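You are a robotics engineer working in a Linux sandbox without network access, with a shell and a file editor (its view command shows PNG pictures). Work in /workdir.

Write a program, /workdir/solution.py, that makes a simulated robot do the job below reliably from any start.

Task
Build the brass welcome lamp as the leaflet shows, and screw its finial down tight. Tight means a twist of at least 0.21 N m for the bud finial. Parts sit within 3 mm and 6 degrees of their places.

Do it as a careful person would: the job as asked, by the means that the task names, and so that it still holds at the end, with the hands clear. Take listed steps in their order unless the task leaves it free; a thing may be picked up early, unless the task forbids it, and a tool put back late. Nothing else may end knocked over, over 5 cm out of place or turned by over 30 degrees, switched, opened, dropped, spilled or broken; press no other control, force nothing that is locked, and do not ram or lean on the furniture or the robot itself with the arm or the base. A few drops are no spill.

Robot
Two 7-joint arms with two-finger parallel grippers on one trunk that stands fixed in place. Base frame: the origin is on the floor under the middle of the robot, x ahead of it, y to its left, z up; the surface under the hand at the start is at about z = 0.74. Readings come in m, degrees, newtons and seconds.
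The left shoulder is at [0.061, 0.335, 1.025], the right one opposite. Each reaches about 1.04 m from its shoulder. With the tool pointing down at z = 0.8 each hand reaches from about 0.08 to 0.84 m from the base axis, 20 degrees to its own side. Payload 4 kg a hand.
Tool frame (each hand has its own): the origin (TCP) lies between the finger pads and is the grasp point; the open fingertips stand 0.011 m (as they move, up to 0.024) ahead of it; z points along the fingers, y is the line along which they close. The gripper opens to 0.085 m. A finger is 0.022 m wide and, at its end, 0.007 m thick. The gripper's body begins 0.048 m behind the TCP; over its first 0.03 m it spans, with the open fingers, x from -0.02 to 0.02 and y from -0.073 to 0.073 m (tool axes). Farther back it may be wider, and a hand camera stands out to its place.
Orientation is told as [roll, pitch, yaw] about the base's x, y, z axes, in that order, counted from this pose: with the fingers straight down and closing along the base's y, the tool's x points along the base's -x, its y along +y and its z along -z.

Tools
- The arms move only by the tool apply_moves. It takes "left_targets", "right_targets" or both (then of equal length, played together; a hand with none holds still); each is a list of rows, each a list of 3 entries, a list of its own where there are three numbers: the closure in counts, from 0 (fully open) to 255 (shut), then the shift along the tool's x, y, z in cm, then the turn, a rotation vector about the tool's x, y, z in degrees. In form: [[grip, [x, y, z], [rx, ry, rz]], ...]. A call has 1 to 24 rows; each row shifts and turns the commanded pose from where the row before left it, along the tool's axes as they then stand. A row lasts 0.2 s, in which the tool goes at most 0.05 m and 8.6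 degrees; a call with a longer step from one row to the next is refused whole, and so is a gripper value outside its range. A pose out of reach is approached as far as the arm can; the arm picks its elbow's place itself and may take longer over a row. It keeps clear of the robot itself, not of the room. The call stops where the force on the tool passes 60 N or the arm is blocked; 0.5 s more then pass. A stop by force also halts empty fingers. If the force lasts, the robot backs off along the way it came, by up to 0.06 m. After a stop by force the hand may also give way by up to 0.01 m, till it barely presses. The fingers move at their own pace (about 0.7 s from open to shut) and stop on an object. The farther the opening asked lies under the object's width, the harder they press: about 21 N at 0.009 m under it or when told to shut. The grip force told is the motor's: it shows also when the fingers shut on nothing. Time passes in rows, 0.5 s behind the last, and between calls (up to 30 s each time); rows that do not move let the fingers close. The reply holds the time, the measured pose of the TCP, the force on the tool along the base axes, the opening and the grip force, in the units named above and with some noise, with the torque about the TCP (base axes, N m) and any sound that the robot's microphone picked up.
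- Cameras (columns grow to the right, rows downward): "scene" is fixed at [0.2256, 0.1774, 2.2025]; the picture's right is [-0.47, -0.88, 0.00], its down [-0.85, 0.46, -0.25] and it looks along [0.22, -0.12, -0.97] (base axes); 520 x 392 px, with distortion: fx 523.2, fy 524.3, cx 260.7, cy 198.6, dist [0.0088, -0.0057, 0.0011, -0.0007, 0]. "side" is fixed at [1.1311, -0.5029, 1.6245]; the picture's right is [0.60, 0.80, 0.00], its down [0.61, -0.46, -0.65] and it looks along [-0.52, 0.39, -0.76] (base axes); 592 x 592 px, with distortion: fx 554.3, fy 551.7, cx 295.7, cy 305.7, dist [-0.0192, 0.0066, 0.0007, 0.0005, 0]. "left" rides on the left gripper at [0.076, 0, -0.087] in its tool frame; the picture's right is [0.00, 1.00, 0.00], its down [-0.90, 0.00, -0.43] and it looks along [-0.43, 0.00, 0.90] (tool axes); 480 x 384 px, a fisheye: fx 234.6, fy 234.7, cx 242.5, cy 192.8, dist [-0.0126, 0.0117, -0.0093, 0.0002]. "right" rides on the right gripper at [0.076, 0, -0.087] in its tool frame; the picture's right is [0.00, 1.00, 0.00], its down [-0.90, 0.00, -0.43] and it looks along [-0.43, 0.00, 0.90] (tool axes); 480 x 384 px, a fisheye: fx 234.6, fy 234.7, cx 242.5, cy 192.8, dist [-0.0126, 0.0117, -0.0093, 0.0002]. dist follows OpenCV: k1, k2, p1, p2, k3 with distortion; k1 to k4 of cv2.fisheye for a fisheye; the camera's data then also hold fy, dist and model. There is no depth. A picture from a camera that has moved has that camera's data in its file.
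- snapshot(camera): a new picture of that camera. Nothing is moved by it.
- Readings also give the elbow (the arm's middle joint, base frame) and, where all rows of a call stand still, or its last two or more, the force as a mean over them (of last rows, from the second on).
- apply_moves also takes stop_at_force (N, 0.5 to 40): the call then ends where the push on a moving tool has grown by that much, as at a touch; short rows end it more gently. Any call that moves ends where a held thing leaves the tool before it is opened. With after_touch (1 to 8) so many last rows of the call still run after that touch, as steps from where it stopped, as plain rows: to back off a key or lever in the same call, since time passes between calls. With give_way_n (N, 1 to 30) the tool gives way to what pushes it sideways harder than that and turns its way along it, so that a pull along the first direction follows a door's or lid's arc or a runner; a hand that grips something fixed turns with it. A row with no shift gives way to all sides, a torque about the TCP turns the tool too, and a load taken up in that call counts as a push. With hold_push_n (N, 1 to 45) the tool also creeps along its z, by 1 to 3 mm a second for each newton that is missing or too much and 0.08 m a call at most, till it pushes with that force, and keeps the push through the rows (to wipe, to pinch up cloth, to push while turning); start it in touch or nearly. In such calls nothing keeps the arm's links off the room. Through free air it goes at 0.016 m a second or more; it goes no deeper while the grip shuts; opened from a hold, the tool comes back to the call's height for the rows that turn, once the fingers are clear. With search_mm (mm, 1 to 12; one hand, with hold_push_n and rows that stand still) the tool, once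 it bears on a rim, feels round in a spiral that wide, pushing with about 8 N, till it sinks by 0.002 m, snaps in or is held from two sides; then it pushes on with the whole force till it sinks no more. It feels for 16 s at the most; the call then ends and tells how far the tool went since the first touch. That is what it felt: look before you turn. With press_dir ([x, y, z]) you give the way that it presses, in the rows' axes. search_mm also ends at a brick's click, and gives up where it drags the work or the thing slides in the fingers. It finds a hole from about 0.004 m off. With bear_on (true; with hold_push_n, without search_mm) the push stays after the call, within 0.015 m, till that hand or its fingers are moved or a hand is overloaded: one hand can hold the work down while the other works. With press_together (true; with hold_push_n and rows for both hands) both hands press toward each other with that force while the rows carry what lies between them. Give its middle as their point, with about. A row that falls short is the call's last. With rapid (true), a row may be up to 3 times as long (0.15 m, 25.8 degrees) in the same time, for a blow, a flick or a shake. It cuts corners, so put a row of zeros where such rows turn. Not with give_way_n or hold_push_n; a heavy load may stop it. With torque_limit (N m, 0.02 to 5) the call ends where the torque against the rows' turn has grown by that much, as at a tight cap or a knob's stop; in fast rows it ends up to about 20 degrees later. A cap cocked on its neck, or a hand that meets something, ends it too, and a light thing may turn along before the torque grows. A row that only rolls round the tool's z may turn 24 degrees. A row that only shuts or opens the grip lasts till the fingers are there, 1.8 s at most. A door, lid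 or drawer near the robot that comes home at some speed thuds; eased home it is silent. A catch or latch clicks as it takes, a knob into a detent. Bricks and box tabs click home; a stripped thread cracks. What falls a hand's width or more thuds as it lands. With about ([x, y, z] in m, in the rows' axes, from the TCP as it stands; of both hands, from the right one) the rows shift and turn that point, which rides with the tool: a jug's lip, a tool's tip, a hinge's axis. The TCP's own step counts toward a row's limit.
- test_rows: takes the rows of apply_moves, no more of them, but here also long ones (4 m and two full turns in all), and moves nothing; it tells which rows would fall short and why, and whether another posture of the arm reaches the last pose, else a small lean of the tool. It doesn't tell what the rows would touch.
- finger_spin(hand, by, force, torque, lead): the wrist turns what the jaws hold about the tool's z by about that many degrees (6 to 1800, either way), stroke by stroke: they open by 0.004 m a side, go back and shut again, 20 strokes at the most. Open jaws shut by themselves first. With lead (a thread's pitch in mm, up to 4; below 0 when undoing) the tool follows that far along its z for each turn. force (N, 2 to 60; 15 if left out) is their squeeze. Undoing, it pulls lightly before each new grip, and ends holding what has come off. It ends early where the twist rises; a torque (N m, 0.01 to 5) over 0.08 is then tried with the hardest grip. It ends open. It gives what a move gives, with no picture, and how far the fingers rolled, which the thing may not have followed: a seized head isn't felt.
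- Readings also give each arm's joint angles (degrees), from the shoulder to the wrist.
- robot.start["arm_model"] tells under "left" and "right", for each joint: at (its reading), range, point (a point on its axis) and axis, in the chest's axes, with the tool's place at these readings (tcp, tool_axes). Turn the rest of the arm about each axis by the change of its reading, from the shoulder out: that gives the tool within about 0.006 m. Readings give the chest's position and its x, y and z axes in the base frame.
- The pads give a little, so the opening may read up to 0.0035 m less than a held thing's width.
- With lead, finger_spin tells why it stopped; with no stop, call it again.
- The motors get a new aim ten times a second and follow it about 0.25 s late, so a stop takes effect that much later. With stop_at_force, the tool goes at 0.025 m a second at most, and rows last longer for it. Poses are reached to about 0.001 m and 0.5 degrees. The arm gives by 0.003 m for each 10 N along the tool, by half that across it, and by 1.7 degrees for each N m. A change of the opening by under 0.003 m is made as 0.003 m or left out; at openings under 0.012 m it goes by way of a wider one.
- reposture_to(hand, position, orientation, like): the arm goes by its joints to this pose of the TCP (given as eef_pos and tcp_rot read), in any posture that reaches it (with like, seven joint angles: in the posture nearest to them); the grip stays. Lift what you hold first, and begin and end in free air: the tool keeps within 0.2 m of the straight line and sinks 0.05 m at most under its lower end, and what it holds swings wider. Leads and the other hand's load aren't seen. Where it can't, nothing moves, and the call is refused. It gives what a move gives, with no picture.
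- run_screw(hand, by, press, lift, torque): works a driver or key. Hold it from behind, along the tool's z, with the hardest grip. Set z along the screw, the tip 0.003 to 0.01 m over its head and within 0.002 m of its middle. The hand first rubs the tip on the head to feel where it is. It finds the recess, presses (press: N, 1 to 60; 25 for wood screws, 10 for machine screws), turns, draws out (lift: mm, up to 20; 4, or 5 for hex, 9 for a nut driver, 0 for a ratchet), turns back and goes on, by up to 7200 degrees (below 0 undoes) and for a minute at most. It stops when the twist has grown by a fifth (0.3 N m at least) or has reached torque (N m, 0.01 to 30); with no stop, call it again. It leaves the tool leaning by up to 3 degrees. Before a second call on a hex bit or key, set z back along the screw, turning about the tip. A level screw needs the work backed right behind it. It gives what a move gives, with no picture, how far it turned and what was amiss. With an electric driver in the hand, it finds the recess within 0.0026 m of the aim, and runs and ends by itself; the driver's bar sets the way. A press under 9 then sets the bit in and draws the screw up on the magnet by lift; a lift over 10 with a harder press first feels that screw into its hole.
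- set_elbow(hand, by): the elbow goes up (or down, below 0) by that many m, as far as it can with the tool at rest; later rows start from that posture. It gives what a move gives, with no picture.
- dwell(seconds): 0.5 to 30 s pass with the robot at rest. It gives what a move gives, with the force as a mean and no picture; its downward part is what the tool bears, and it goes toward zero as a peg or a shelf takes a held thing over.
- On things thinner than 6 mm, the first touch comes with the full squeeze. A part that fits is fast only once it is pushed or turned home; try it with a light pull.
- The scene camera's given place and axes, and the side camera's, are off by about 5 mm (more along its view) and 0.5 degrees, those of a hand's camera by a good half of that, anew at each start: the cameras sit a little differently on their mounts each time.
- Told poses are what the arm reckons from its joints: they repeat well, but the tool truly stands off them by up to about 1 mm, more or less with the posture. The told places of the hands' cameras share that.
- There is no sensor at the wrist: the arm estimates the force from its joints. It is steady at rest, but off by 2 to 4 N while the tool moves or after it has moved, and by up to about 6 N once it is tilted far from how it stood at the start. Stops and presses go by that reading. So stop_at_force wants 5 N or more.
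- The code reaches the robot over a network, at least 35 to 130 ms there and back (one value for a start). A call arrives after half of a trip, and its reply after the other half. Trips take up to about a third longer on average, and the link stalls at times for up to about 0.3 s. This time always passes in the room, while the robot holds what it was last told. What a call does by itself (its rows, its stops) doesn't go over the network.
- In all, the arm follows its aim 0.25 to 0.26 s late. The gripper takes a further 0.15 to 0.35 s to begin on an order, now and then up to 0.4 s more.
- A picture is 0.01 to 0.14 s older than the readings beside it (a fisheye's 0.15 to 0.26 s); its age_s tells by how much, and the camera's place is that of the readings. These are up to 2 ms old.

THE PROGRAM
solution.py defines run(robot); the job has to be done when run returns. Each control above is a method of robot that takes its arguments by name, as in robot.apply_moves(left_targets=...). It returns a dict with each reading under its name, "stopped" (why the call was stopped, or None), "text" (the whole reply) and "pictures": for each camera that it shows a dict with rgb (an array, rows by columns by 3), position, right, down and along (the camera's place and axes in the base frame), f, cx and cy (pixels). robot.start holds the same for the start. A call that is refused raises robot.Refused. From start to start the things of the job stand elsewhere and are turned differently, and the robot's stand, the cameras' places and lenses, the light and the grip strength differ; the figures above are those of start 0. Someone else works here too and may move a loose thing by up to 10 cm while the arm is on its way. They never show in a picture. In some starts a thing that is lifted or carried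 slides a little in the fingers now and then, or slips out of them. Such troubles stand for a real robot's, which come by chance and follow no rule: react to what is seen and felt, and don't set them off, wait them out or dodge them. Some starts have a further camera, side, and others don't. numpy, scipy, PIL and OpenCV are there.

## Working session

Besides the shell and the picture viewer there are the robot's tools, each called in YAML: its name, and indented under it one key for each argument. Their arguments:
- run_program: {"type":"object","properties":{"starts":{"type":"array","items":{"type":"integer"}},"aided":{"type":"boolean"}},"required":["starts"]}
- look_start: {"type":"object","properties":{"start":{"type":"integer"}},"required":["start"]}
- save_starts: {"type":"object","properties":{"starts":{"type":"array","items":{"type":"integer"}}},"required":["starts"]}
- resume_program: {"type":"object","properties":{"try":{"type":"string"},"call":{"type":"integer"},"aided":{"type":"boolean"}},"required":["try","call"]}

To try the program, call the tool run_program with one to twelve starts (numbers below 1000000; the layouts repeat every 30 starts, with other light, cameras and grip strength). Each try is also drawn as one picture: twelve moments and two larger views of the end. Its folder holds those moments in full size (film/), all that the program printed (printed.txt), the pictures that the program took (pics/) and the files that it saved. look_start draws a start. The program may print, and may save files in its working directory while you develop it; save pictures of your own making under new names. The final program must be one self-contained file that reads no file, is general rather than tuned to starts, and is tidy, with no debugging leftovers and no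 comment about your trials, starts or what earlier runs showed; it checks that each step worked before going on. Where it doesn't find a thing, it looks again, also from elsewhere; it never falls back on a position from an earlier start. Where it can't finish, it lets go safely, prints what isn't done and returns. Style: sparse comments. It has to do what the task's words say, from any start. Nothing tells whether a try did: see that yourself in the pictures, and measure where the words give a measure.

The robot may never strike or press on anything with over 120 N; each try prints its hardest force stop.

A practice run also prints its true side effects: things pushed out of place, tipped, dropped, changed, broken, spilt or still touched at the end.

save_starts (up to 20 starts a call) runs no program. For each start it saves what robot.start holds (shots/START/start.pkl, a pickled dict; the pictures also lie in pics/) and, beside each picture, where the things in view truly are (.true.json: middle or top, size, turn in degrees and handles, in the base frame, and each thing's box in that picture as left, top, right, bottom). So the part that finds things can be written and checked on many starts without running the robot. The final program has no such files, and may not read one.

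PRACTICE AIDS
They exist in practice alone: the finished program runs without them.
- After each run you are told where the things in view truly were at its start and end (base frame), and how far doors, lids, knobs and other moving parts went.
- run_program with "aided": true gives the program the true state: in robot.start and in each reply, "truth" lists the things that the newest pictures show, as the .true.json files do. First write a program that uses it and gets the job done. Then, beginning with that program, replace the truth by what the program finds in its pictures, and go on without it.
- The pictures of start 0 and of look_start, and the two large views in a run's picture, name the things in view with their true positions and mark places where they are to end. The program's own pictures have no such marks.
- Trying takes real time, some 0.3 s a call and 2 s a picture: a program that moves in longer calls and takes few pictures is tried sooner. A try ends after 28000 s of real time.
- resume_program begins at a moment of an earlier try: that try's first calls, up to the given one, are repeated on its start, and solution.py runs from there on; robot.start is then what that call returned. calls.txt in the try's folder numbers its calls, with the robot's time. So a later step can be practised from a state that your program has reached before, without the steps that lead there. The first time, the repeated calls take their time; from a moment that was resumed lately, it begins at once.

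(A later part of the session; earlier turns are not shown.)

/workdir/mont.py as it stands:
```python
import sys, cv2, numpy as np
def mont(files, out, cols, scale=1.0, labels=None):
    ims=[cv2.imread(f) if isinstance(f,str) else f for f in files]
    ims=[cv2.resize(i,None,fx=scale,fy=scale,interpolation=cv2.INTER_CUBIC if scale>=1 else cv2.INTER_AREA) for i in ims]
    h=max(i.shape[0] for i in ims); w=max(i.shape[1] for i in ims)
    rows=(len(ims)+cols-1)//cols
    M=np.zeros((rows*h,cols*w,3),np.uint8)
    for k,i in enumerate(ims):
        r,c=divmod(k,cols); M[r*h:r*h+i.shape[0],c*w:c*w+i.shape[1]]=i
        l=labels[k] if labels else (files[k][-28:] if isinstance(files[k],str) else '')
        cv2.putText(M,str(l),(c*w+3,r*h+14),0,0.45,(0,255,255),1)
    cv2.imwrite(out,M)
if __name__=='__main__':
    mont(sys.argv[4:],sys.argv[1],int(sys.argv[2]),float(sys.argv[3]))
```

run_program:
  starts: [118,119,120,121,122,123,124,125,126,127,128,129]

```text
start 118: the program ran to its end; ended at 1812 s after 1186 calls; force stops 0; side effects: none; picture: runs/053_start118/film.png
truly, at the start (base frame, m): lamp foot middle [0.486, 0.11, 0.858], turned -132.0 degrees; bell sleeve middle [0.69, 0.098, 0.758], turned -34.0 degrees; large drip dish middle [0.68, 0.224, 0.749], turned -96.0 degrees; ball sleeve middle [0.352, 0.098, 0.76], turned 109.0 degrees; arm hub middle [0.461, 0.526, 0.752], turned 4.0 degrees; lamp arm middle [0.662, -0.055, 0.75], turned -94.0 degrees; oil cup middle [0.746, 0.007, 0.753], turned 29.0 degrees; lamp arm middle [0.417, -0.401, 0.75], turned 25.0 degrees; oil cup middle [0.396, -0.061, 0.753], turned 149.0 degrees; lamp arm middle [0.588, -0.04, 0.75], turned -8.0 degrees; oil cup middle [0.549, -0.396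, 0.753], turned 157.0 degrees; lamp arm middle [0.596, -0.216, 0.75], turned -43.0 degrees; oil cup middle [0.837, -0.242, 0.753], turned -146.0 degrees; lamp arm middle [0.72, -0.11, 0.75], turned 103.0 degrees; oil cup middle [0.677, -0.259, 0.753], turned -175.0 degrees; lamp arm middle [0.384, -0.21, 0.75], turned -95.0 degrees
truly, at the end (base frame, m): lamp foot middle [0.486, 0.11, 0.858], turned -132.0 degrees; bell sleeve middle [0.487, 0.109, 0.785], turned -48.0 degrees; large drip dish middle [0.486, 0.109, 0.812], turned -120.0 degrees; ball sleeve middle [0.486, 0.11, 0.841], turned 96.0 degrees; arm hub middle [0.486, 0.11, 0.873], turned 121.0 degrees; lamp arm middle [0.428, 0.11, 0.883], turned 180.0 degrees; oil cup middle [0.441, 0.186, 0.906], turned -15.0 degrees; lamp arm middle [0.546, 0.111, 0.883], turned 1.0 degrees; oil cup middle [0.575, 0.111, 0.906], turned 165.0 degrees; lamp arm middle [0.517, 0.059, 0.883], turned -59.0 degrees; oil cup middle [0.531, 0.185, 0.906], turned 142.0 degrees; lamp arm middle [0.516, 0.161, 0.883], turned 59.0 degrees; oil cup middle [0.399, 0.11, 0.906], turned -128.0 degrees; lamp arm middle [0.456, 0.161, 0.883], turned 121.0 degrees; oil cup middle [0.532, 0.034, 0.906], turned 151.0 degrees; lamp arm middle [0.457, 0.058, 0.883], turned -119.0 degrees
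Looking again: the right hand lost what it held
The lamp is built and its finial is tight.

start 119: the program ran to its end; ended at 1872 s after 1225 calls; force stops 0; side effects: none; picture: runs/053_start119/film.png
truly, at the start (base frame, m): lamp foot middle [0.744, -0.004, 0.858], turned 130.0 degrees; bell sleeve middle [0.544, 0.175, 0.758], turned -4.0 degrees; large drip dish middle [0.773, 0.201, 0.749], turned -86.0 degrees; ball sleeve middle [0.493, 0.246, 0.76], turned 106.0 degrees; arm hub middle [0.65, 0.454, 0.752], turned -49.0 degrees; lamp arm middle [0.466, -0.19, 0.75], turned -40.0 degrees; oil cup middle [0.742, -0.219, 0.753], turned -113.0 degrees; lamp arm middle [0.545, -0.467, 0.75], turned 106.0 degrees; oil cup middle [0.494, -0.275, 0.753], turned 19.0 degrees; lamp arm middle [0.489, -0.387, 0.75], turned 0.0 degrees; oil cup middle [0.832, -0.155, 0.753], turned -52.0 degrees; lamp arm middle [0.476, -0.014, 0.75], turned -132.0 degrees; oil cup middle [0.627, 0.15, 0.753], turned -109.0 degrees; lamp arm middle [0.48, -0.099, 0.75], turned -10.0 degrees; oil cup middle [0.578, -0.094, 0.753], turned -97.0 degrees; lamp arm middle [0.722, -0.444, 0.75], turned -131.0 degrees
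truly, at the end (base frame, m): lamp foot middle [0.522, 0.05, 0.858], turned 126.0 degrees; bell sleeve middle [0.521, 0.05, 0.785], turned 0.0 degrees; large drip dish middle [0.521, 0.05, 0.812], turned -120.0 degrees; ball sleeve middle [0.522, 0.049, 0.841], turned 121.0 degrees; arm hub middle [0.522, 0.049, 0.873], turned -62.0 degrees; lamp arm middle [0.462, 0.051, 0.883], turned 178.0 degrees; oil cup middle [0.564, -0.029, 0.906], turned -11.0 degrees; lamp arm middle [0.494, 0.101, 0.883], turned 118.0 degrees; oil cup middle [0.48, 0.128, 0.906], turned -4.0 degrees; lamp arm middle [0.549, -0.003, 0.883], turned -61.0 degrees; oil cup middle [0.473, -0.025, 0.906], turned -59.0 degrees; lamp arm middle [0.581, 0.048, 0.883], turned -1.0 degrees; oil cup middle [0.569, 0.123, 0.906], turned -112.0 degrees; lamp arm middle [0.489, -0.001, 0.883], turned -123.0 degrees; oil cup middle [0.433, 0.052, 0.906], turned 112.0 degrees; lamp arm middle [0.553, 0.099, 0.883], turned 57.0 degrees
Looking again: the finial has moved
The lamp is built and its finial is tight.

start 120: the program ran to its end; ended at 2134 s after 1415 calls; force stops 0; side effects: none; picture: runs/053_start120/film.png
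truly, at the start (base frame, m): lamp foot middle [0.683, -0.118, 0.858], turned 89.0 degrees; bell sleeve middle [0.716, 0.008, 0.758], turned 82.0 degrees; large drip dish middle [0.654, 0.178, 0.749], turned -70.0 degrees; ball sleeve middle [0.564, -0.039, 0.76], turned -37.0 degrees; arm hub middle [0.559, 0.363, 0.752], turned -52.0 degrees; lamp arm middle [0.447, -0.258, 0.75], turned 179.0 degrees; oil cup middle [0.798, 0.048, 0.753], turned -26.0 degrees; lamp arm middle [0.69, -0.394, 0.75], turned -22.0 degrees; oil cup middle [0.637, -0.233, 0.753], turned 130.0 degrees; lamp arm middle [0.439, -0.356, 0.75], turned 125.0 degrees; oil cup middle [0.646, -0.311, 0.753], turned -49.0 degrees; lamp arm middle [0.551, -0.517, 0.75], turned -101.0 degrees; oil cup middle [0.72, -0.307, 0.753], turned -68.0 degrees; lamp arm middle [0.539, -0.322, 0.756], turned -77.0 degrees; oil cup middle [0.795, -0.256, 0.753], turned 114.0 degrees; lamp arm middle [0.707, -0.539, 0.75], turned 78.0 degrees
truly, at the end (base frame, m): lamp foot middle [0.583, -0.016, 0.858], turned 117.0 degrees; bell sleeve middle [0.583, -0.015, 0.785], turned 93.0 degrees; large drip dish middle [0.583, -0.015, 0.812], turned -67.0 degrees; ball sleeve middle [0.582, -0.017, 0.841], turned -24.0 degrees; arm hub middle [0.582, -0.016, 0.873], turned -62.0 degrees; lamp arm middle [0.554, 0.036, 0.883], turned 118.0 degrees; oil cup middle [0.629, 0.058, 0.906], turned -88.0 degrees; lamp arm middle [0.61, -0.069, 0.883], turned -62.0 degrees; oil cup middle [0.494, -0.014, 0.906], turned 128.0 degrees; lamp arm middle [0.523, -0.015, 0.883], turned 178.0 degrees; oil cup middle [0.534, -0.091, 0.906], turned -20.0 degrees; lamp arm middle [0.613, 0.034, 0.883], turned 58.0 degrees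; oil cup middle [0.54, 0.063, 0.906], turned -105.0 degrees; lamp arm middle [0.55, -0.066, 0.883], turned -122.0 degrees; oil cup middle [0.623, -0.095, 0.906], turned 144.0 degrees; lamp arm middle [0.641, -0.018, 0.883], turned -1.0 degrees
Looking again: the left hand lost what it held
Looking again: the right hand lost what it held
Looking again: the oil cup is not where it was expected
The lamp is built and its finial is tight.

start 121: the program ran to its end; ended at 1933 s after 1233 calls; force stops 0; side effects: none; picture: runs/053_start121/film.png
truly, at the start (base frame, m): lamp foot middle [0.602, -0.087, 0.858], turned -92.0 degrees; bell sleeve middle [0.732, -0.064, 0.758], turned -125.0 degrees; large drip dish middle [0.672, 0.1, 0.749], turned -80.0 degrees; ball sleeve middle [0.435, 0.312, 0.76], turned -81.0 degrees; arm hub middle [0.537, 0.307, 0.752], turned -129.0 degrees; lamp arm middle [0.453, -0.174, 0.75], turned 43.0 degrees; oil cup middle [0.552, -0.217, 0.753], turned -64.0 degrees; lamp arm middle [0.371, -0.26, 0.75], turned 65.0 degrees; oil cup middle [0.691, -0.323, 0.753], turned 161.0 degrees; lamp arm middle [0.528, -0.365, 0.765], turned -3.0 degrees; oil cup middle [0.649, -0.519, 0.753], turned -7.0 degrees; lamp arm middle [0.398, -0.5, 0.75], turned -64.0 degrees; oil cup middle [0.76, -0.224, 0.753], turned -40.0 degrees; lamp arm middle [0.556, -0.44, 0.761], turned 171.0 degrees; oil cup middle [0.737, -0.453, 0.753], turned 176.0 degrees; lamp arm middle [0.399, -0.366, 0.75], turned -140.0 degrees
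truly, at the end (base frame, m): lamp foot middle [0.567, -0.041, 0.858], turned -89.0 degrees; bell sleeve middle [0.567, -0.041, 0.785], turned -110.0 degrees; large drip dish middle [0.567, -0.042, 0.812], turned -75.0 degrees; ball sleeve middle [0.567, -0.042, 0.841], turned -68.0 degrees; arm hub middle [0.567, -0.042, 0.873], turned -135.0 degrees; lamp arm middle [0.526, -0.084, 0.883], turned -135.0 degrees; oil cup middle [0.653, -0.064, 0.906], turned -66.0 degrees; lamp arm middle [0.552, 0.015, 0.883], turned 105.0 degrees; oil cup middle [0.544, 0.044, 0.906], turned -141.0 degrees; lamp arm middle [0.583, -0.099, 0.883], turned -75.0 degrees; oil cup middle [0.505, -0.105, 0.906], turned 23.0 degrees; lamp arm middle [0.51, -0.027, 0.883], turned 165.0 degrees; oil cup middle [0.591, -0.127, 0.906], turned -25.0 degrees; lamp arm middle [0.608, 0.0, 0.883], turned 45.0 degrees; oil cup middle [0.629, 0.021, 0.906], turned -154.0 degrees; lamp arm middle [0.625, -0.057, 0.883], turned -15.0 degrees
Looking again: the hub cap has moved
The lamp is built and its finial is tight.

start 122: the program ran to its end; ended at 2060 s after 1265 calls; force stops 0; side effects: none; picture: runs/053_start122/film.png
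truly, at the start (base frame, m): lamp foot middle [0.653, 0.005, 0.858], turned 69.0 degrees; bell sleeve middle [0.516, -0.134, 0.758], turned -76.0 degrees; large drip dish middle [0.63, 0.18, 0.749], turned -90.0 degrees; ball sleeve middle [0.444, 0.129, 0.76], turned -154.0 degrees; arm hub middle [0.522, 0.312, 0.752], turned -95.0 degrees; lamp arm middle [0.475, -0.223, 0.763], turned 104.0 degrees; oil cup middle [0.764, -0.268, 0.753], turned -135.0 degrees; lamp arm middle [0.426, -0.129, 0.75], turned -28.0 degrees; oil cup middle [0.6, -0.437, 0.753], turned -43.0 degrees; lamp arm middle [0.435, -0.462, 0.748], turned 6.0 degrees; oil cup middle [0.801, -0.34, 0.753], turned 80.0 degrees; lamp arm middle [0.383, -0.278, 0.75], turned -96.0 degrees; oil cup middle [0.489, -0.053, 0.753], turned -132.0 degrees; lamp arm middle [0.565, -0.518, 0.75], turned 168.0 degrees; oil cup middle [0.695, -0.149, 0.753], turned 6.0 degrees; lamp arm middle [0.617, -0.354, 0.75], turned 117.0 degrees
truly, at the end (base frame, m): lamp foot middle [0.582, 0.009, 0.858], turned 65.0 degrees; bell sleeve middle [0.582, 0.01, 0.785], turned -106.0 degrees; large drip dish middle [0.582, 0.009, 0.812], turned -90.0 degrees; ball sleeve middle [0.582, 0.009, 0.841], turned -140.0 degrees; arm hub middle [0.582, 0.009, 0.873], turned -92.0 degrees; lamp arm middle [0.532, 0.041, 0.883], turned 148.0 degrees; oil cup middle [0.58, -0.079, 0.906], turned -65.0 degrees; lamp arm middle [0.635, 0.036, 0.883], turned 27.0 degrees; oil cup middle [0.507, 0.056, 0.906], turned -31.0 degrees; lamp arm middle [0.633, -0.021, 0.883], turned -31.0 degrees; oil cup middle [0.505, -0.032, 0.906], turned 92.0 degrees; lamp arm middle [0.581, -0.05, 0.883], turned -92.0 degrees; oil cup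 middle [0.661, 0.049, 0.906], turned 89.0 degrees; lamp arm middle [0.53, -0.019, 0.883], turned -152.0 degrees; oil cup middle [0.586, 0.098, 0.906], turned -11.0 degrees; lamp arm middle [0.584, 0.068, 0.883], turned 88.0 degrees
Looking again: the hub cap is not where it was expected
The lamp is built and its finial is tight.

start 123: the program ran to its end; ended at 2410 s after 1640 calls; force stops 0; side effects: none; picture: runs/053_start123/film.png
truly, at the start (base frame, m): lamp foot middle [0.688, 0.062, 0.858], turned 77.0 degrees; bell sleeve middle [0.455, 0.143, 0.758], turned -111.0 degrees; large drip dish middle [0.675, 0.288, 0.749], turned 5.0 degrees; ball sleeve middle [0.512, -0.036, 0.76], turned -5.0 degrees; arm hub middle [0.515, 0.281, 0.752], turned 148.0 degrees; lamp arm middle [0.655, -0.09, 0.75], turned 27.0 degrees; oil cup middle [0.382, -0.357, 0.753], turned 120.0 degrees; lamp arm middle [0.511, 0.051, 0.75], turned 42.0 degrees; oil cup middle [0.663, -0.178, 0.753], turned 142.0 degrees; lamp arm middle [0.417, -0.018, 0.75], turned -122.0 degrees; oil cup middle [0.649, -0.291, 0.753], turned -100.0 degrees; lamp arm middle [0.542, -0.47, 0.75], turned -137.0 degrees; oil cup middle [0.739, -0.169, 0.753], turned -82.0 degrees; lamp arm middle [0.502, -0.309, 0.765], turned 2.0 degrees; oil cup middle [0.388, -0.27, 0.753], turned -33.0 degrees; lamp arm middle [0.531, -0.21, 0.761], turned -174.0 degrees
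truly, at the end (base frame, m): lamp foot middle [0.569, -0.021, 0.858], turned 59.0 degrees; bell sleeve middle [0.569, -0.022, 0.785], turned -80.0 degrees; large drip dish middle [0.568, -0.021, 0.812], turned 0.0 degrees; ball sleeve middle [0.569, -0.021, 0.841], turned -69.0 degrees; arm hub middle [0.569, -0.021, 0.873], turned 102.0 degrees; lamp arm middle [0.626, -0.039, 0.883], turned -17.0 degrees; oil cup middle [0.654, -0.047, 0.906], turned 59.0 degrees; lamp arm middle [0.614, 0.018, 0.883], turned 41.0 degrees; oil cup middle [0.588, -0.108, 0.906], turned -161.0 degrees; lamp arm middle [0.513, -0.004, 0.883], turned 163.0 degrees; oil cup middle [0.504, -0.081, 0.906], turned -101.0 degrees; lamp arm middle [0.556, 0.037, 0.883], turned 102.0 degrees; oil cup middle [0.484, 0.005, 0.906], turned -116.0 degrees; lamp arm middle [0.582, -0.079, 0.883], turned -77.0 degrees; oil cup middle [0.636, 0.037, 0.906], turned -21.0 degrees; lamp arm middle [0.526, -0.061, 0.883], turned -138.0 degrees
Looking again: the foot is not where it was expected
Looking again: the right hand lost what it held
Looking again: the left hand lost what it held
Looking again: the right hand lost what it held
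The lamp is built and its finial is tight.

start 124: the program ran to its end; ended at 2040 s after 1408 calls; force stops 0; side effects: none; picture: runs/053_start124/film.png
truly, at the start (base frame, m): lamp foot middle [0.514, 0.159, 0.858], turned 180.0 degrees; bell sleeve middle [0.372, 0.193, 0.758], turned -56.0 degrees; large drip dish middle [0.555, 0.37, 0.749], turned -87.0 degrees; ball sleeve middle [0.692, 0.166, 0.76], turned -28.0 degrees; arm hub middle [0.391, 0.593, 0.752], turned 152.0 degrees; lamp arm middle [0.326, -0.118, 0.75], turned -176.0 degrees; oil cup middle [0.602, 0.007, 0.753], turned -86.0 degrees; lamp arm middle [0.44, 0.028, 0.75], turned -33.0 degrees; oil cup middle [0.633, -0.338, 0.753], turned -127.0 degrees; lamp arm middle [0.358, 0.062, 0.75], turned -86.0 degrees; oil cup middle [0.631, -0.206, 0.753], turned -91.0 degrees; lamp arm middle [0.427, -0.352, 0.75], turned -159.0 degrees; oil cup middle [0.749, -0.146, 0.753], turned 92.0 degrees; lamp arm middle [0.334, -0.041, 0.75], turned 52.0 degrees; oil cup middle [0.529, -0.229, 0.753], turned 9.0 degrees; lamp arm middle [0.335, -0.222, 0.75], turned 83.0 degrees
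truly, at the end (base frame, m): lamp foot middle [0.497, 0.113, 0.858], turned 179.0 degrees; bell sleeve middle [0.497, 0.113, 0.785], turned -6.0 degrees; large drip dish middle [0.497, 0.112, 0.812], turned -135.0 degrees; ball sleeve middle [0.497, 0.113, 0.841], turned -63.0 degrees; arm hub middle [0.497, 0.113, 0.873], turned 90.0 degrees; lamp arm middle [0.446, 0.143, 0.883], turned 149.0 degrees; oil cup middle [0.498, 0.024, 0.906], turned -86.0 degrees; lamp arm middle [0.497, 0.053, 0.883], turned -90.0 degrees; oil cup middle [0.419, 0.069, 0.906], turned -176.0 degrees; lamp arm middle [0.548, 0.142, 0.883], turned 29.0 degrees; oil cup middle [0.573, 0.067, 0.906], turned -86.0 degrees; lamp arm middle [0.445, 0.083, 0.883], turned -150.0 degrees; oil cup middle [0.421, 0.158, 0.906], turned 60.0 degrees; lamp arm middle [0.547, 0.082, 0.883], turned -31.0 degrees; oil cup middle [0.573, 0.156, 0.906], turned -67.0 degrees; lamp arm middle [0.497, 0.171, 0.883], turned 89.0 degrees
Looking again: the ball sleeve is not where it was expected
Looking again: the right hand lost what it held
The lamp is built and its finial is tight.

start 125: the program ran to its end; ended at 1825 s after 1221 calls; force stops 0; side effects: none; picture: runs/053_start125/film.png
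truly, at the start (base frame, m): lamp foot middle [0.556, -0.013, 0.858], turned -89.0 degrees; bell sleeve middle [0.348, -0.038, 0.758], turned -33.0 degrees; large drip dish middle [0.568, 0.193, 0.749], turned -104.0 degrees; ball sleeve middle [0.664, -0.051, 0.76], turned -88.0 degrees; arm hub middle [0.365, 0.247, 0.752], turned 54.0 degrees; lamp arm middle [0.454, -0.049, 0.75], turned 90.0 degrees; oil cup middle [0.704, -0.141, 0.753], turned -80.0 degrees; lamp arm middle [0.482, -0.502, 0.75], turned -167.0 degrees; oil cup middle [0.551, -0.394, 0.753], turned 178.0 degrees; lamp arm middle [0.338, -0.326, 0.75], turned -15.0 degrees; oil cup middle [0.613, -0.181, 0.753], turned -154.0 degrees; lamp arm middle [0.353, -0.457, 0.75], turned 71.0 degrees; oil cup middle [0.504, -0.146, 0.753], turned -27.0 degrees; lamp arm middle [0.537, -0.27, 0.748], turned 159.0 degrees; oil cup middle [0.617, -0.491, 0.753], turned 158.0 degrees; lamp arm middle [0.443, -0.41, 0.765], turned 0.0 degrees
truly, at the end (base frame, m): lamp foot middle [0.556, -0.013, 0.858], turned -89.0 degrees; bell sleeve middle [0.555, -0.012, 0.785], turned -77.0 degrees; large drip dish middle [0.555, -0.013, 0.812], turned -98.0 degrees; ball sleeve middle [0.556, -0.013, 0.841], turned -88.0 degrees; arm hub middle [0.555, -0.012, 0.873], turned 122.0 degrees; lamp arm middle [0.496, -0.015, 0.883], turned -178.0 degrees; oil cup middle [0.603, -0.087, 0.906], turned -123.0 degrees; lamp arm middle [0.527, -0.064, 0.883], turned -119.0 degrees; oil cup middle [0.467, -0.015, 0.906], turned 166.0 degrees; lamp arm middle [0.524, 0.038, 0.883], turned 122.0 degrees; oil cup middle [0.513, -0.09, 0.906], turned -61.0 degrees; lamp arm middle [0.587, -0.062, 0.883], turned -58.0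 degrees; oil cup middle [0.597, 0.066, 0.906], turned -161.0 degrees; lamp arm middle [0.583, 0.04, 0.883], turned 62.0 degrees; oil cup middle [0.644, -0.008, 0.906], turned 162.0 degrees; lamp arm middle [0.615, -0.01, 0.883], turned 2.0 degrees
The lamp is built and its finial is tight.

start 126: the program ran to its end; ended at 1707 s after 1163 calls; force stops 0; side effects: none; picture: runs/053_start126/film.png
truly, at the start (base frame, m): lamp foot middle [0.583, 0.062, 0.858], turned 0.0 degrees; bell sleeve middle [0.713, 0.067, 0.758], turned -120.0 degrees; large drip dish middle [0.679, 0.238, 0.749], turned 72.0 degrees; ball sleeve middle [0.41, 0.046, 0.76], turned 18.0 degrees; arm hub middle [0.5, 0.25, 0.752], turned 107.0 degrees; lamp arm middle [0.67, -0.088, 0.75], turned -52.0 degrees; oil cup middle [0.529, -0.442, 0.753], turned 107.0 degrees; lamp arm middle [0.574, -0.046, 0.75], turned 10.0 degrees; oil cup middle [0.432, -0.09, 0.753], turned -24.0 degrees; lamp arm middle [0.58, -0.24, 0.75], turned -107.0 degrees; oil cup middle [0.403, -0.194, 0.753], turned 81.0 degrees; lamp arm middle [0.483, 0.029, 0.75], turned 98.0 degrees; oil cup middle [0.757, -0.16, 0.753], turned 102.0 degrees; lamp arm middle [0.366, -0.292, 0.75], turned -19.0 degrees; oil cup middle [0.742, -0.43, 0.753], turned 117.0 degrees; lamp arm middle [0.71, -0.357, 0.75], turned 146.0 degrees
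truly, at the end (base frame, m): lamp foot middle [0.554, 0.041, 0.858], turned -7.0 degrees; bell sleeve middle [0.555, 0.041, 0.785], turned -135.0 degrees; large drip dish middle [0.554, 0.041, 0.812], turned 67.0 degrees; ball sleeve middle [0.554, 0.042, 0.841], turned -11.0 degrees; arm hub middle [0.555, 0.041, 0.873], turned 121.0 degrees; lamp arm middle [0.614, 0.042, 0.883], turned 1.0 degrees; oil cup middle [0.508, 0.117, 0.906], turned 92.0 degrees; lamp arm middle [0.526, -0.011, 0.883], turned -119.0 degrees; oil cup middle [0.598, 0.119, 0.906], turned -57.0 degrees; lamp arm middle [0.495, 0.04, 0.883], turned -179.0 degrees; oil cup middle [0.466, 0.039, 0.906], turned 82.0 degrees; lamp arm middle [0.583, 0.093, 0.883], turned 61.0 degrees; oil cup middle [0.644, 0.043, 0.906], turned 138.0 degrees; lamp arm middle [0.585, -0.01, 0.883], turned -59.0 degrees; oil cup middle [0.512, -0.037, 0.906], turned 147.0 degrees; lamp arm middle [0.524, 0.092, 0.883], turned 121.0 degrees
The lamp is built and its finial is tight.

start 127: the program ran to its end; ended at 1818 s after 1207 calls; force stops 0; side effects: none; picture: runs/053_start127/film.png
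truly, at the start (base frame, m): lamp foot middle [0.567, -0.007, 0.858], turned -95.0 degrees; bell sleeve middle [0.435, -0.075, 0.758], turned 111.0 degrees; large drip dish middle [0.62, 0.179, 0.749], turned -109.0 degrees; ball sleeve middle [0.383, 0.089, 0.76], turned -43.0 degrees; arm hub middle [0.423, 0.287, 0.752], turned -30.0 degrees; lamp arm middle [0.637, -0.147, 0.75], turned -1.0 degrees; oil cup middle [0.54, -0.211, 0.753], turned -39.0 degrees; lamp arm middle [0.358, -0.419, 0.75], turned 152.0 degrees; oil cup middle [0.335, -0.32, 0.753], turned 31.0 degrees; lamp arm middle [0.343, -0.142, 0.75], turned -42.0 degrees; oil cup middle [0.699, -0.418, 0.753], turned -127.0 degrees; lamp arm middle [0.442, -0.185, 0.76], turned -151.0 degrees; oil cup middle [0.509, -0.117, 0.753], turned 84.0 degrees; lamp arm middle [0.418, -0.491, 0.75], turned -147.0 degrees; oil cup middle [0.571, -0.321, 0.753], turned 62.0 degrees; lamp arm middle [0.548, -0.419, 0.75], turned 62.0 degrees
truly, at the end (base frame, m): lamp foot middle [0.567, -0.007, 0.858], turned -95.0 degrees; bell sleeve middle [0.567, -0.007, 0.785], turned 80.0 degrees; large drip dish middle [0.567, -0.008, 0.812], turned -112.0 degrees; ball sleeve middle [0.567, -0.008, 0.841], turned 2.0 degrees; arm hub middle [0.567, -0.008, 0.873], turned -106.0 degrees; lamp arm middle [0.551, -0.065, 0.883], turned -106.0 degrees; oil cup middle [0.591, 0.078, 0.906], turned -98.0 degrees; lamp arm middle [0.525, 0.034, 0.883], turned 134.0 degrees; oil cup middle [0.63, -0.07, 0.906], turned -41.0 degrees; lamp arm middle [0.608, -0.05, 0.883], turned -44.0 degrees; oil cup middle [0.653, 0.014, 0.906], turned -153.0 degrees; lamp arm middle [0.509, -0.022, 0.883], turned -166.0 degrees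; oil cup middle [0.543, -0.093, 0.906], turned 83.0 degrees; lamp arm middle [0.583, 0.049, 0.883], turned 74.0 degrees; oil cup middle [0.505, 0.056, 0.906], turned 46.0 degrees; lamp arm middle [0.624, 0.007, 0.883], turned 14.0 degrees
Looking again: the hub has moved
The lamp is built and its finial is tight.

start 128: the program ran to its end; ended at 1850 s after 1237 calls; force stops 0; side effects: none; picture: runs/053_start128/film.png
truly, at the start (base frame, m): lamp foot middle [0.499, 0.047, 0.858], turned -95.0 degrees; bell sleeve middle [0.513, 0.287, 0.758], turned -180.0 degrees; large drip dish middle [0.695, 0.265, 0.749], turned 106.0 degrees; ball sleeve middle [0.717, 0.123, 0.76], turned 92.0 degrees; arm hub middle [0.527, 0.478, 0.752], turned 51.0 degrees; lamp arm middle [0.628, -0.024, 0.75], turned -140.0 degrees; oil cup middle [0.755, -0.02, 0.753], turned 127.0 degrees; lamp arm middle [0.696, -0.026, 0.75], turned -93.0 degrees; oil cup middle [0.642, -0.16, 0.753], turned -60.0 degrees; lamp arm middle [0.543, -0.19, 0.765], turned 0.0 degrees; oil cup middle [0.79, -0.397, 0.753], turned -1.0 degrees; lamp arm middle [0.443, -0.23, 0.75], turned 103.0 degrees; oil cup middle [0.622, 0.102, 0.753], turned 44.0 degrees; lamp arm middle [0.555, -0.28, 0.765], turned -72.0 degrees; oil cup middle [0.767, -0.164, 0.753], turned -157.0 degrees; lamp arm middle [0.547, -0.432, 0.75], turned 150.0 degrees
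truly, at the end (base frame, m): lamp foot middle [0.499, 0.047, 0.858], turned -95.0 degrees; bell sleeve middle [0.499, 0.046, 0.785], turned -180.0 degrees; large drip dish middle [0.498, 0.046, 0.812], turned 75.0 degrees; ball sleeve middle [0.498, 0.048, 0.841], turned 62.0 degrees; arm hub middle [0.499, 0.047, 0.873], turned -30.0 degrees; lamp arm middle [0.499, 0.106, 0.883], turned 90.0 degrees; oil cup middle [0.499, 0.135, 0.906], turned 96.0 degrees; lamp arm middle [0.55, 0.076, 0.883], turned 29.0 degrees; oil cup middle [0.576, 0.003, 0.906], turned -72.0 degrees; lamp arm middle [0.447, 0.076, 0.883], turned 150.0 degrees; oil cup middle [0.422, 0.003, 0.906], turned 29.0 degrees; lamp arm middle [0.55, 0.017, 0.883], turned -30.0 degrees; oil cup middle [0.576, 0.09, 0.906], turned 44.0 degrees; lamp arm middle [0.498, -0.013, 0.883], turned -90.0 degrees; oil cup middle [0.498, -0.042, 0.906], turned -128.0 degrees; lamp arm middle [0.447, 0.017, 0.883], turned -150.0 degrees
Looking again: the finial has moved
The lamp is built and its finial is tight.

start 129: the program ran to its end; ended at 1934 s after 1258 calls; force stops 0; side effects: none; picture: runs/053_start129/film.png
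truly, at the start (base frame, m): lamp foot middle [0.584, -0.004, 0.858], turned 104.0 degrees; bell sleeve middle [0.731, 0.134, 0.758], turned 129.0 degrees; large drip dish middle [0.527, 0.224, 0.749], turned -6.0 degrees; ball sleeve middle [0.568, 0.459, 0.76], turned -32.0 degrees; arm hub middle [0.564, 0.363, 0.752], turned -99.0 degrees; lamp arm middle [0.374, -0.115, 0.75], turned -70.0 degrees; oil cup middle [0.394, -0.232, 0.753], turned -110.0 degrees; lamp arm middle [0.596, -0.348, 0.75], turned 175.0 degrees; oil cup middle [0.739, 0.058, 0.753], turned 17.0 degrees; lamp arm middle [0.474, -0.031, 0.75], turned 83.0 degrees; oil cup middle [0.742, -0.242, 0.753], turned -46.0 degrees; lamp arm middle [0.398, 0.087, 0.75], turned 49.0 degrees; oil cup middle [0.696, -0.38, 0.753], turned -14.0 degrees; lamp arm middle [0.835, -0.279, 0.75], turned 44.0 degrees; oil cup middle [0.707, -0.046, 0.753], turned 149.0 degrees; lamp arm middle [0.481, -0.422, 0.752], turned -89.0 degrees
truly, at the end (base frame, m): lamp foot middle [0.585, -0.004, 0.858], turned 104.0 degrees; bell sleeve middle [0.585, -0.004, 0.785], turned 115.0 degrees; large drip dish middle [0.584, -0.004, 0.812], turned 15.0 degrees; ball sleeve middle [0.584, -0.004, 0.841], turned -107.0 degrees; arm hub middle [0.585, -0.004, 0.873], turned -165.0 degrees; lamp arm middle [0.642, 0.01, 0.883], turned 14.0 degrees; oil cup middle [0.562, -0.089, 0.906], turned -137.0 degrees; lamp arm middle [0.569, -0.061, 0.883], turned -105.0 degrees; oil cup middle [0.67, 0.017, 0.906], turned -13.0 degrees; lamp arm middle [0.528, -0.019, 0.883], turned -165.0 degrees; oil cup middle [0.523, 0.059, 0.906], turned -91.0 degrees; lamp arm middle [0.543, 0.038, 0.883], turned 135.0 degrees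; oil cup middle [0.5, -0.026, 0.906], turned -14.0 degrees; lamp arm middle [0.626, -0.046, 0.883], turned -45.0 degrees; oil cup middle [0.647, -0.067, 0.906], turned 149.0 degrees; lamp arm middle [0.601, 0.053, 0.883], turned 74.0 degrees
Looking again: the arm is not where it was expected
The lamp is built and its finial is tight.
```

```bash
cd /workdir && cat lastviews.py | head -30; python3 lastviews.py v/last.png 053_start118,0.486,0.110 053_start119,0.522,0.050 053_start120,0.583,-0.016 053_start121,0.567,-0.041 053_start122,0.582,0.009 053_start123,0.569,-0.021 053_start124,0.497,0.113 053_start125,0.556,-0.013 053_start126,0.554,0.041 053_start127,0.567,-0.007 053_start128,0.499,0.047 053_start129,0.585,-0.004; cmp solution.py v/final2/solution.py && echo same
```

```text
import sys, glob, json, re, os, cv2, numpy as np
from mont import mont
def best(run):
    fs=sorted(glob.glob(run+'/pics/*.png'),key=lambda f:int(os.path.basename(f).split('_')[0]))[-16:]
    return fs
if __name__=='__main__':
    out=sys.argv[1]; ims=[]; labs=[]
    for spec in sys.argv[2:]:
        run,x,y=spec.split(','); run=glob.glob('runs/'+run)[0]
        c=np.array([float(x),float(y),0.90]); cand=[]
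        for f in best(run):
            j=json.load(open(f[:-4]+'.json'))
            d=c-np.array(j['position']); l=np.array([d@j['right'],d@j['down'],d@j['along']])
            a=np.arctan2(np.hypot(l[0],l[1]),l[2]); p=l[:2]/np.hypot(l[0],l[1])*a*j['f']+[j['cx'],j['cy']]
            tilt=np.degrees(np.arctan2(np.hypot(d[0],d[1]),-d[2]))
            if 70<p[0]<410 and 60<p[1]<270: cand.append((tilt,f,p))
        cand.sort(key=lambda e:e[0])
        for t,f,p in (cand[0],cand[-1]):
            im=cv2.copyMakeBorder(cv2.imread(f),120,120,120,120,cv2.BORDER_CONSTANT); u,v=(p+120).astype(int)
            ims.append(im[v-105:v+105,u-105:u+105]); labs.append(run[5:])
    mont(ims,out,6,1.25,labs)
same
```

View /workdir/v/last.png

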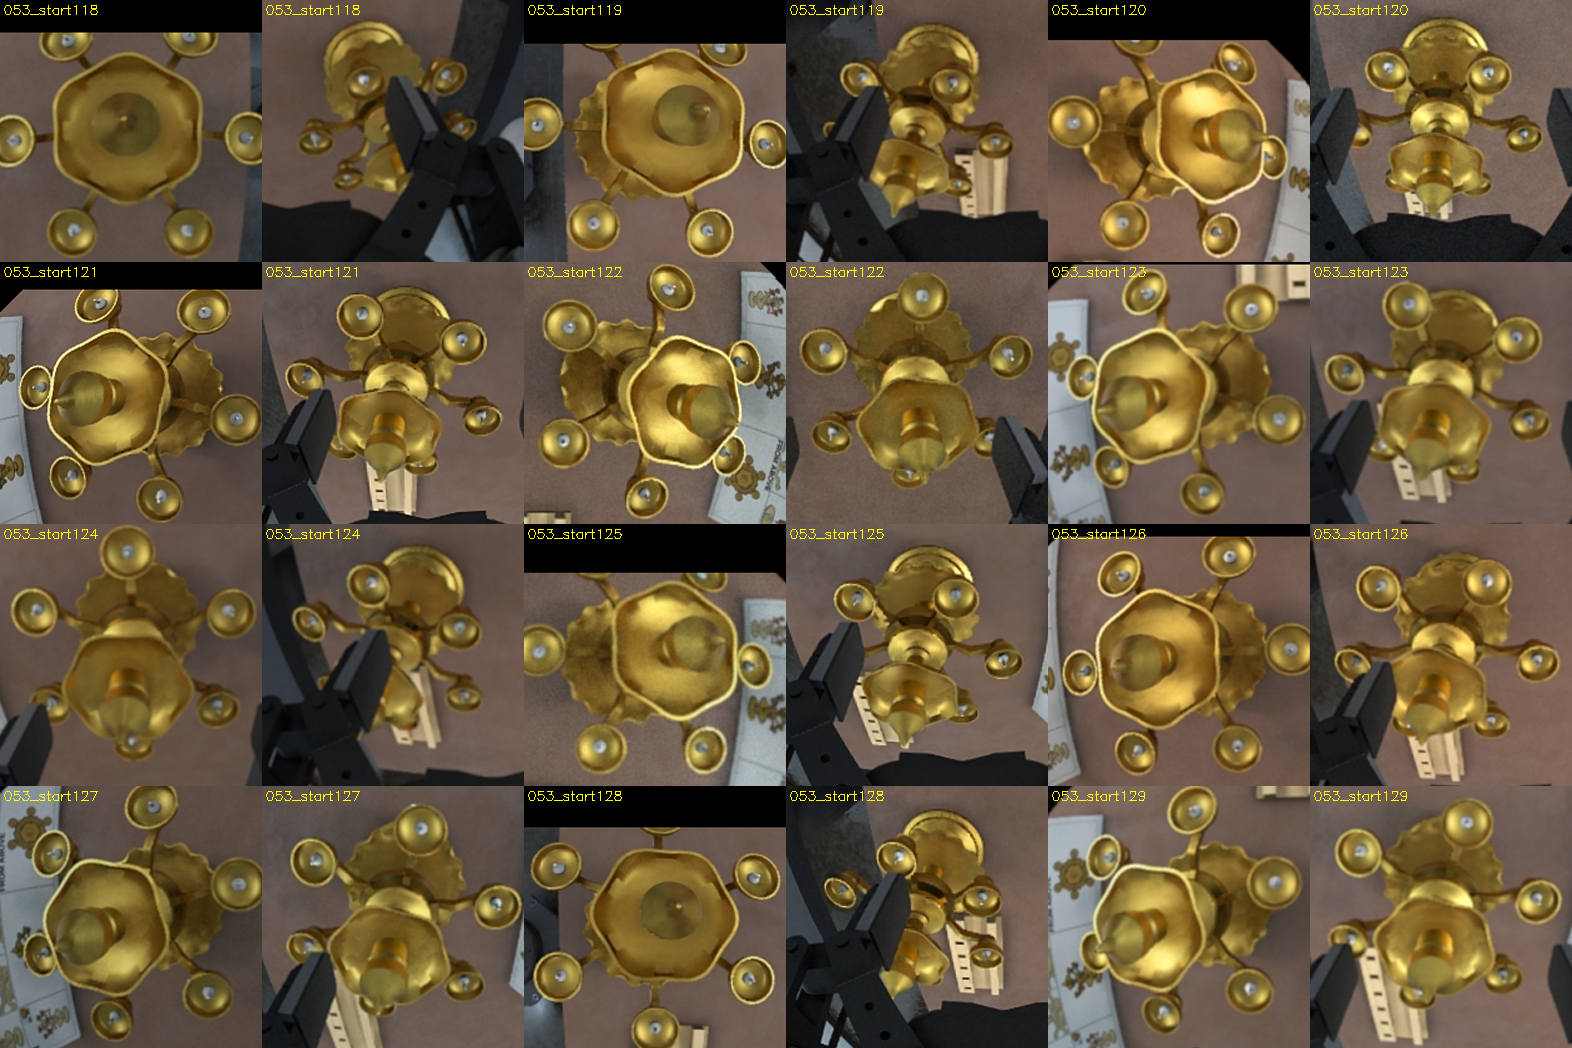

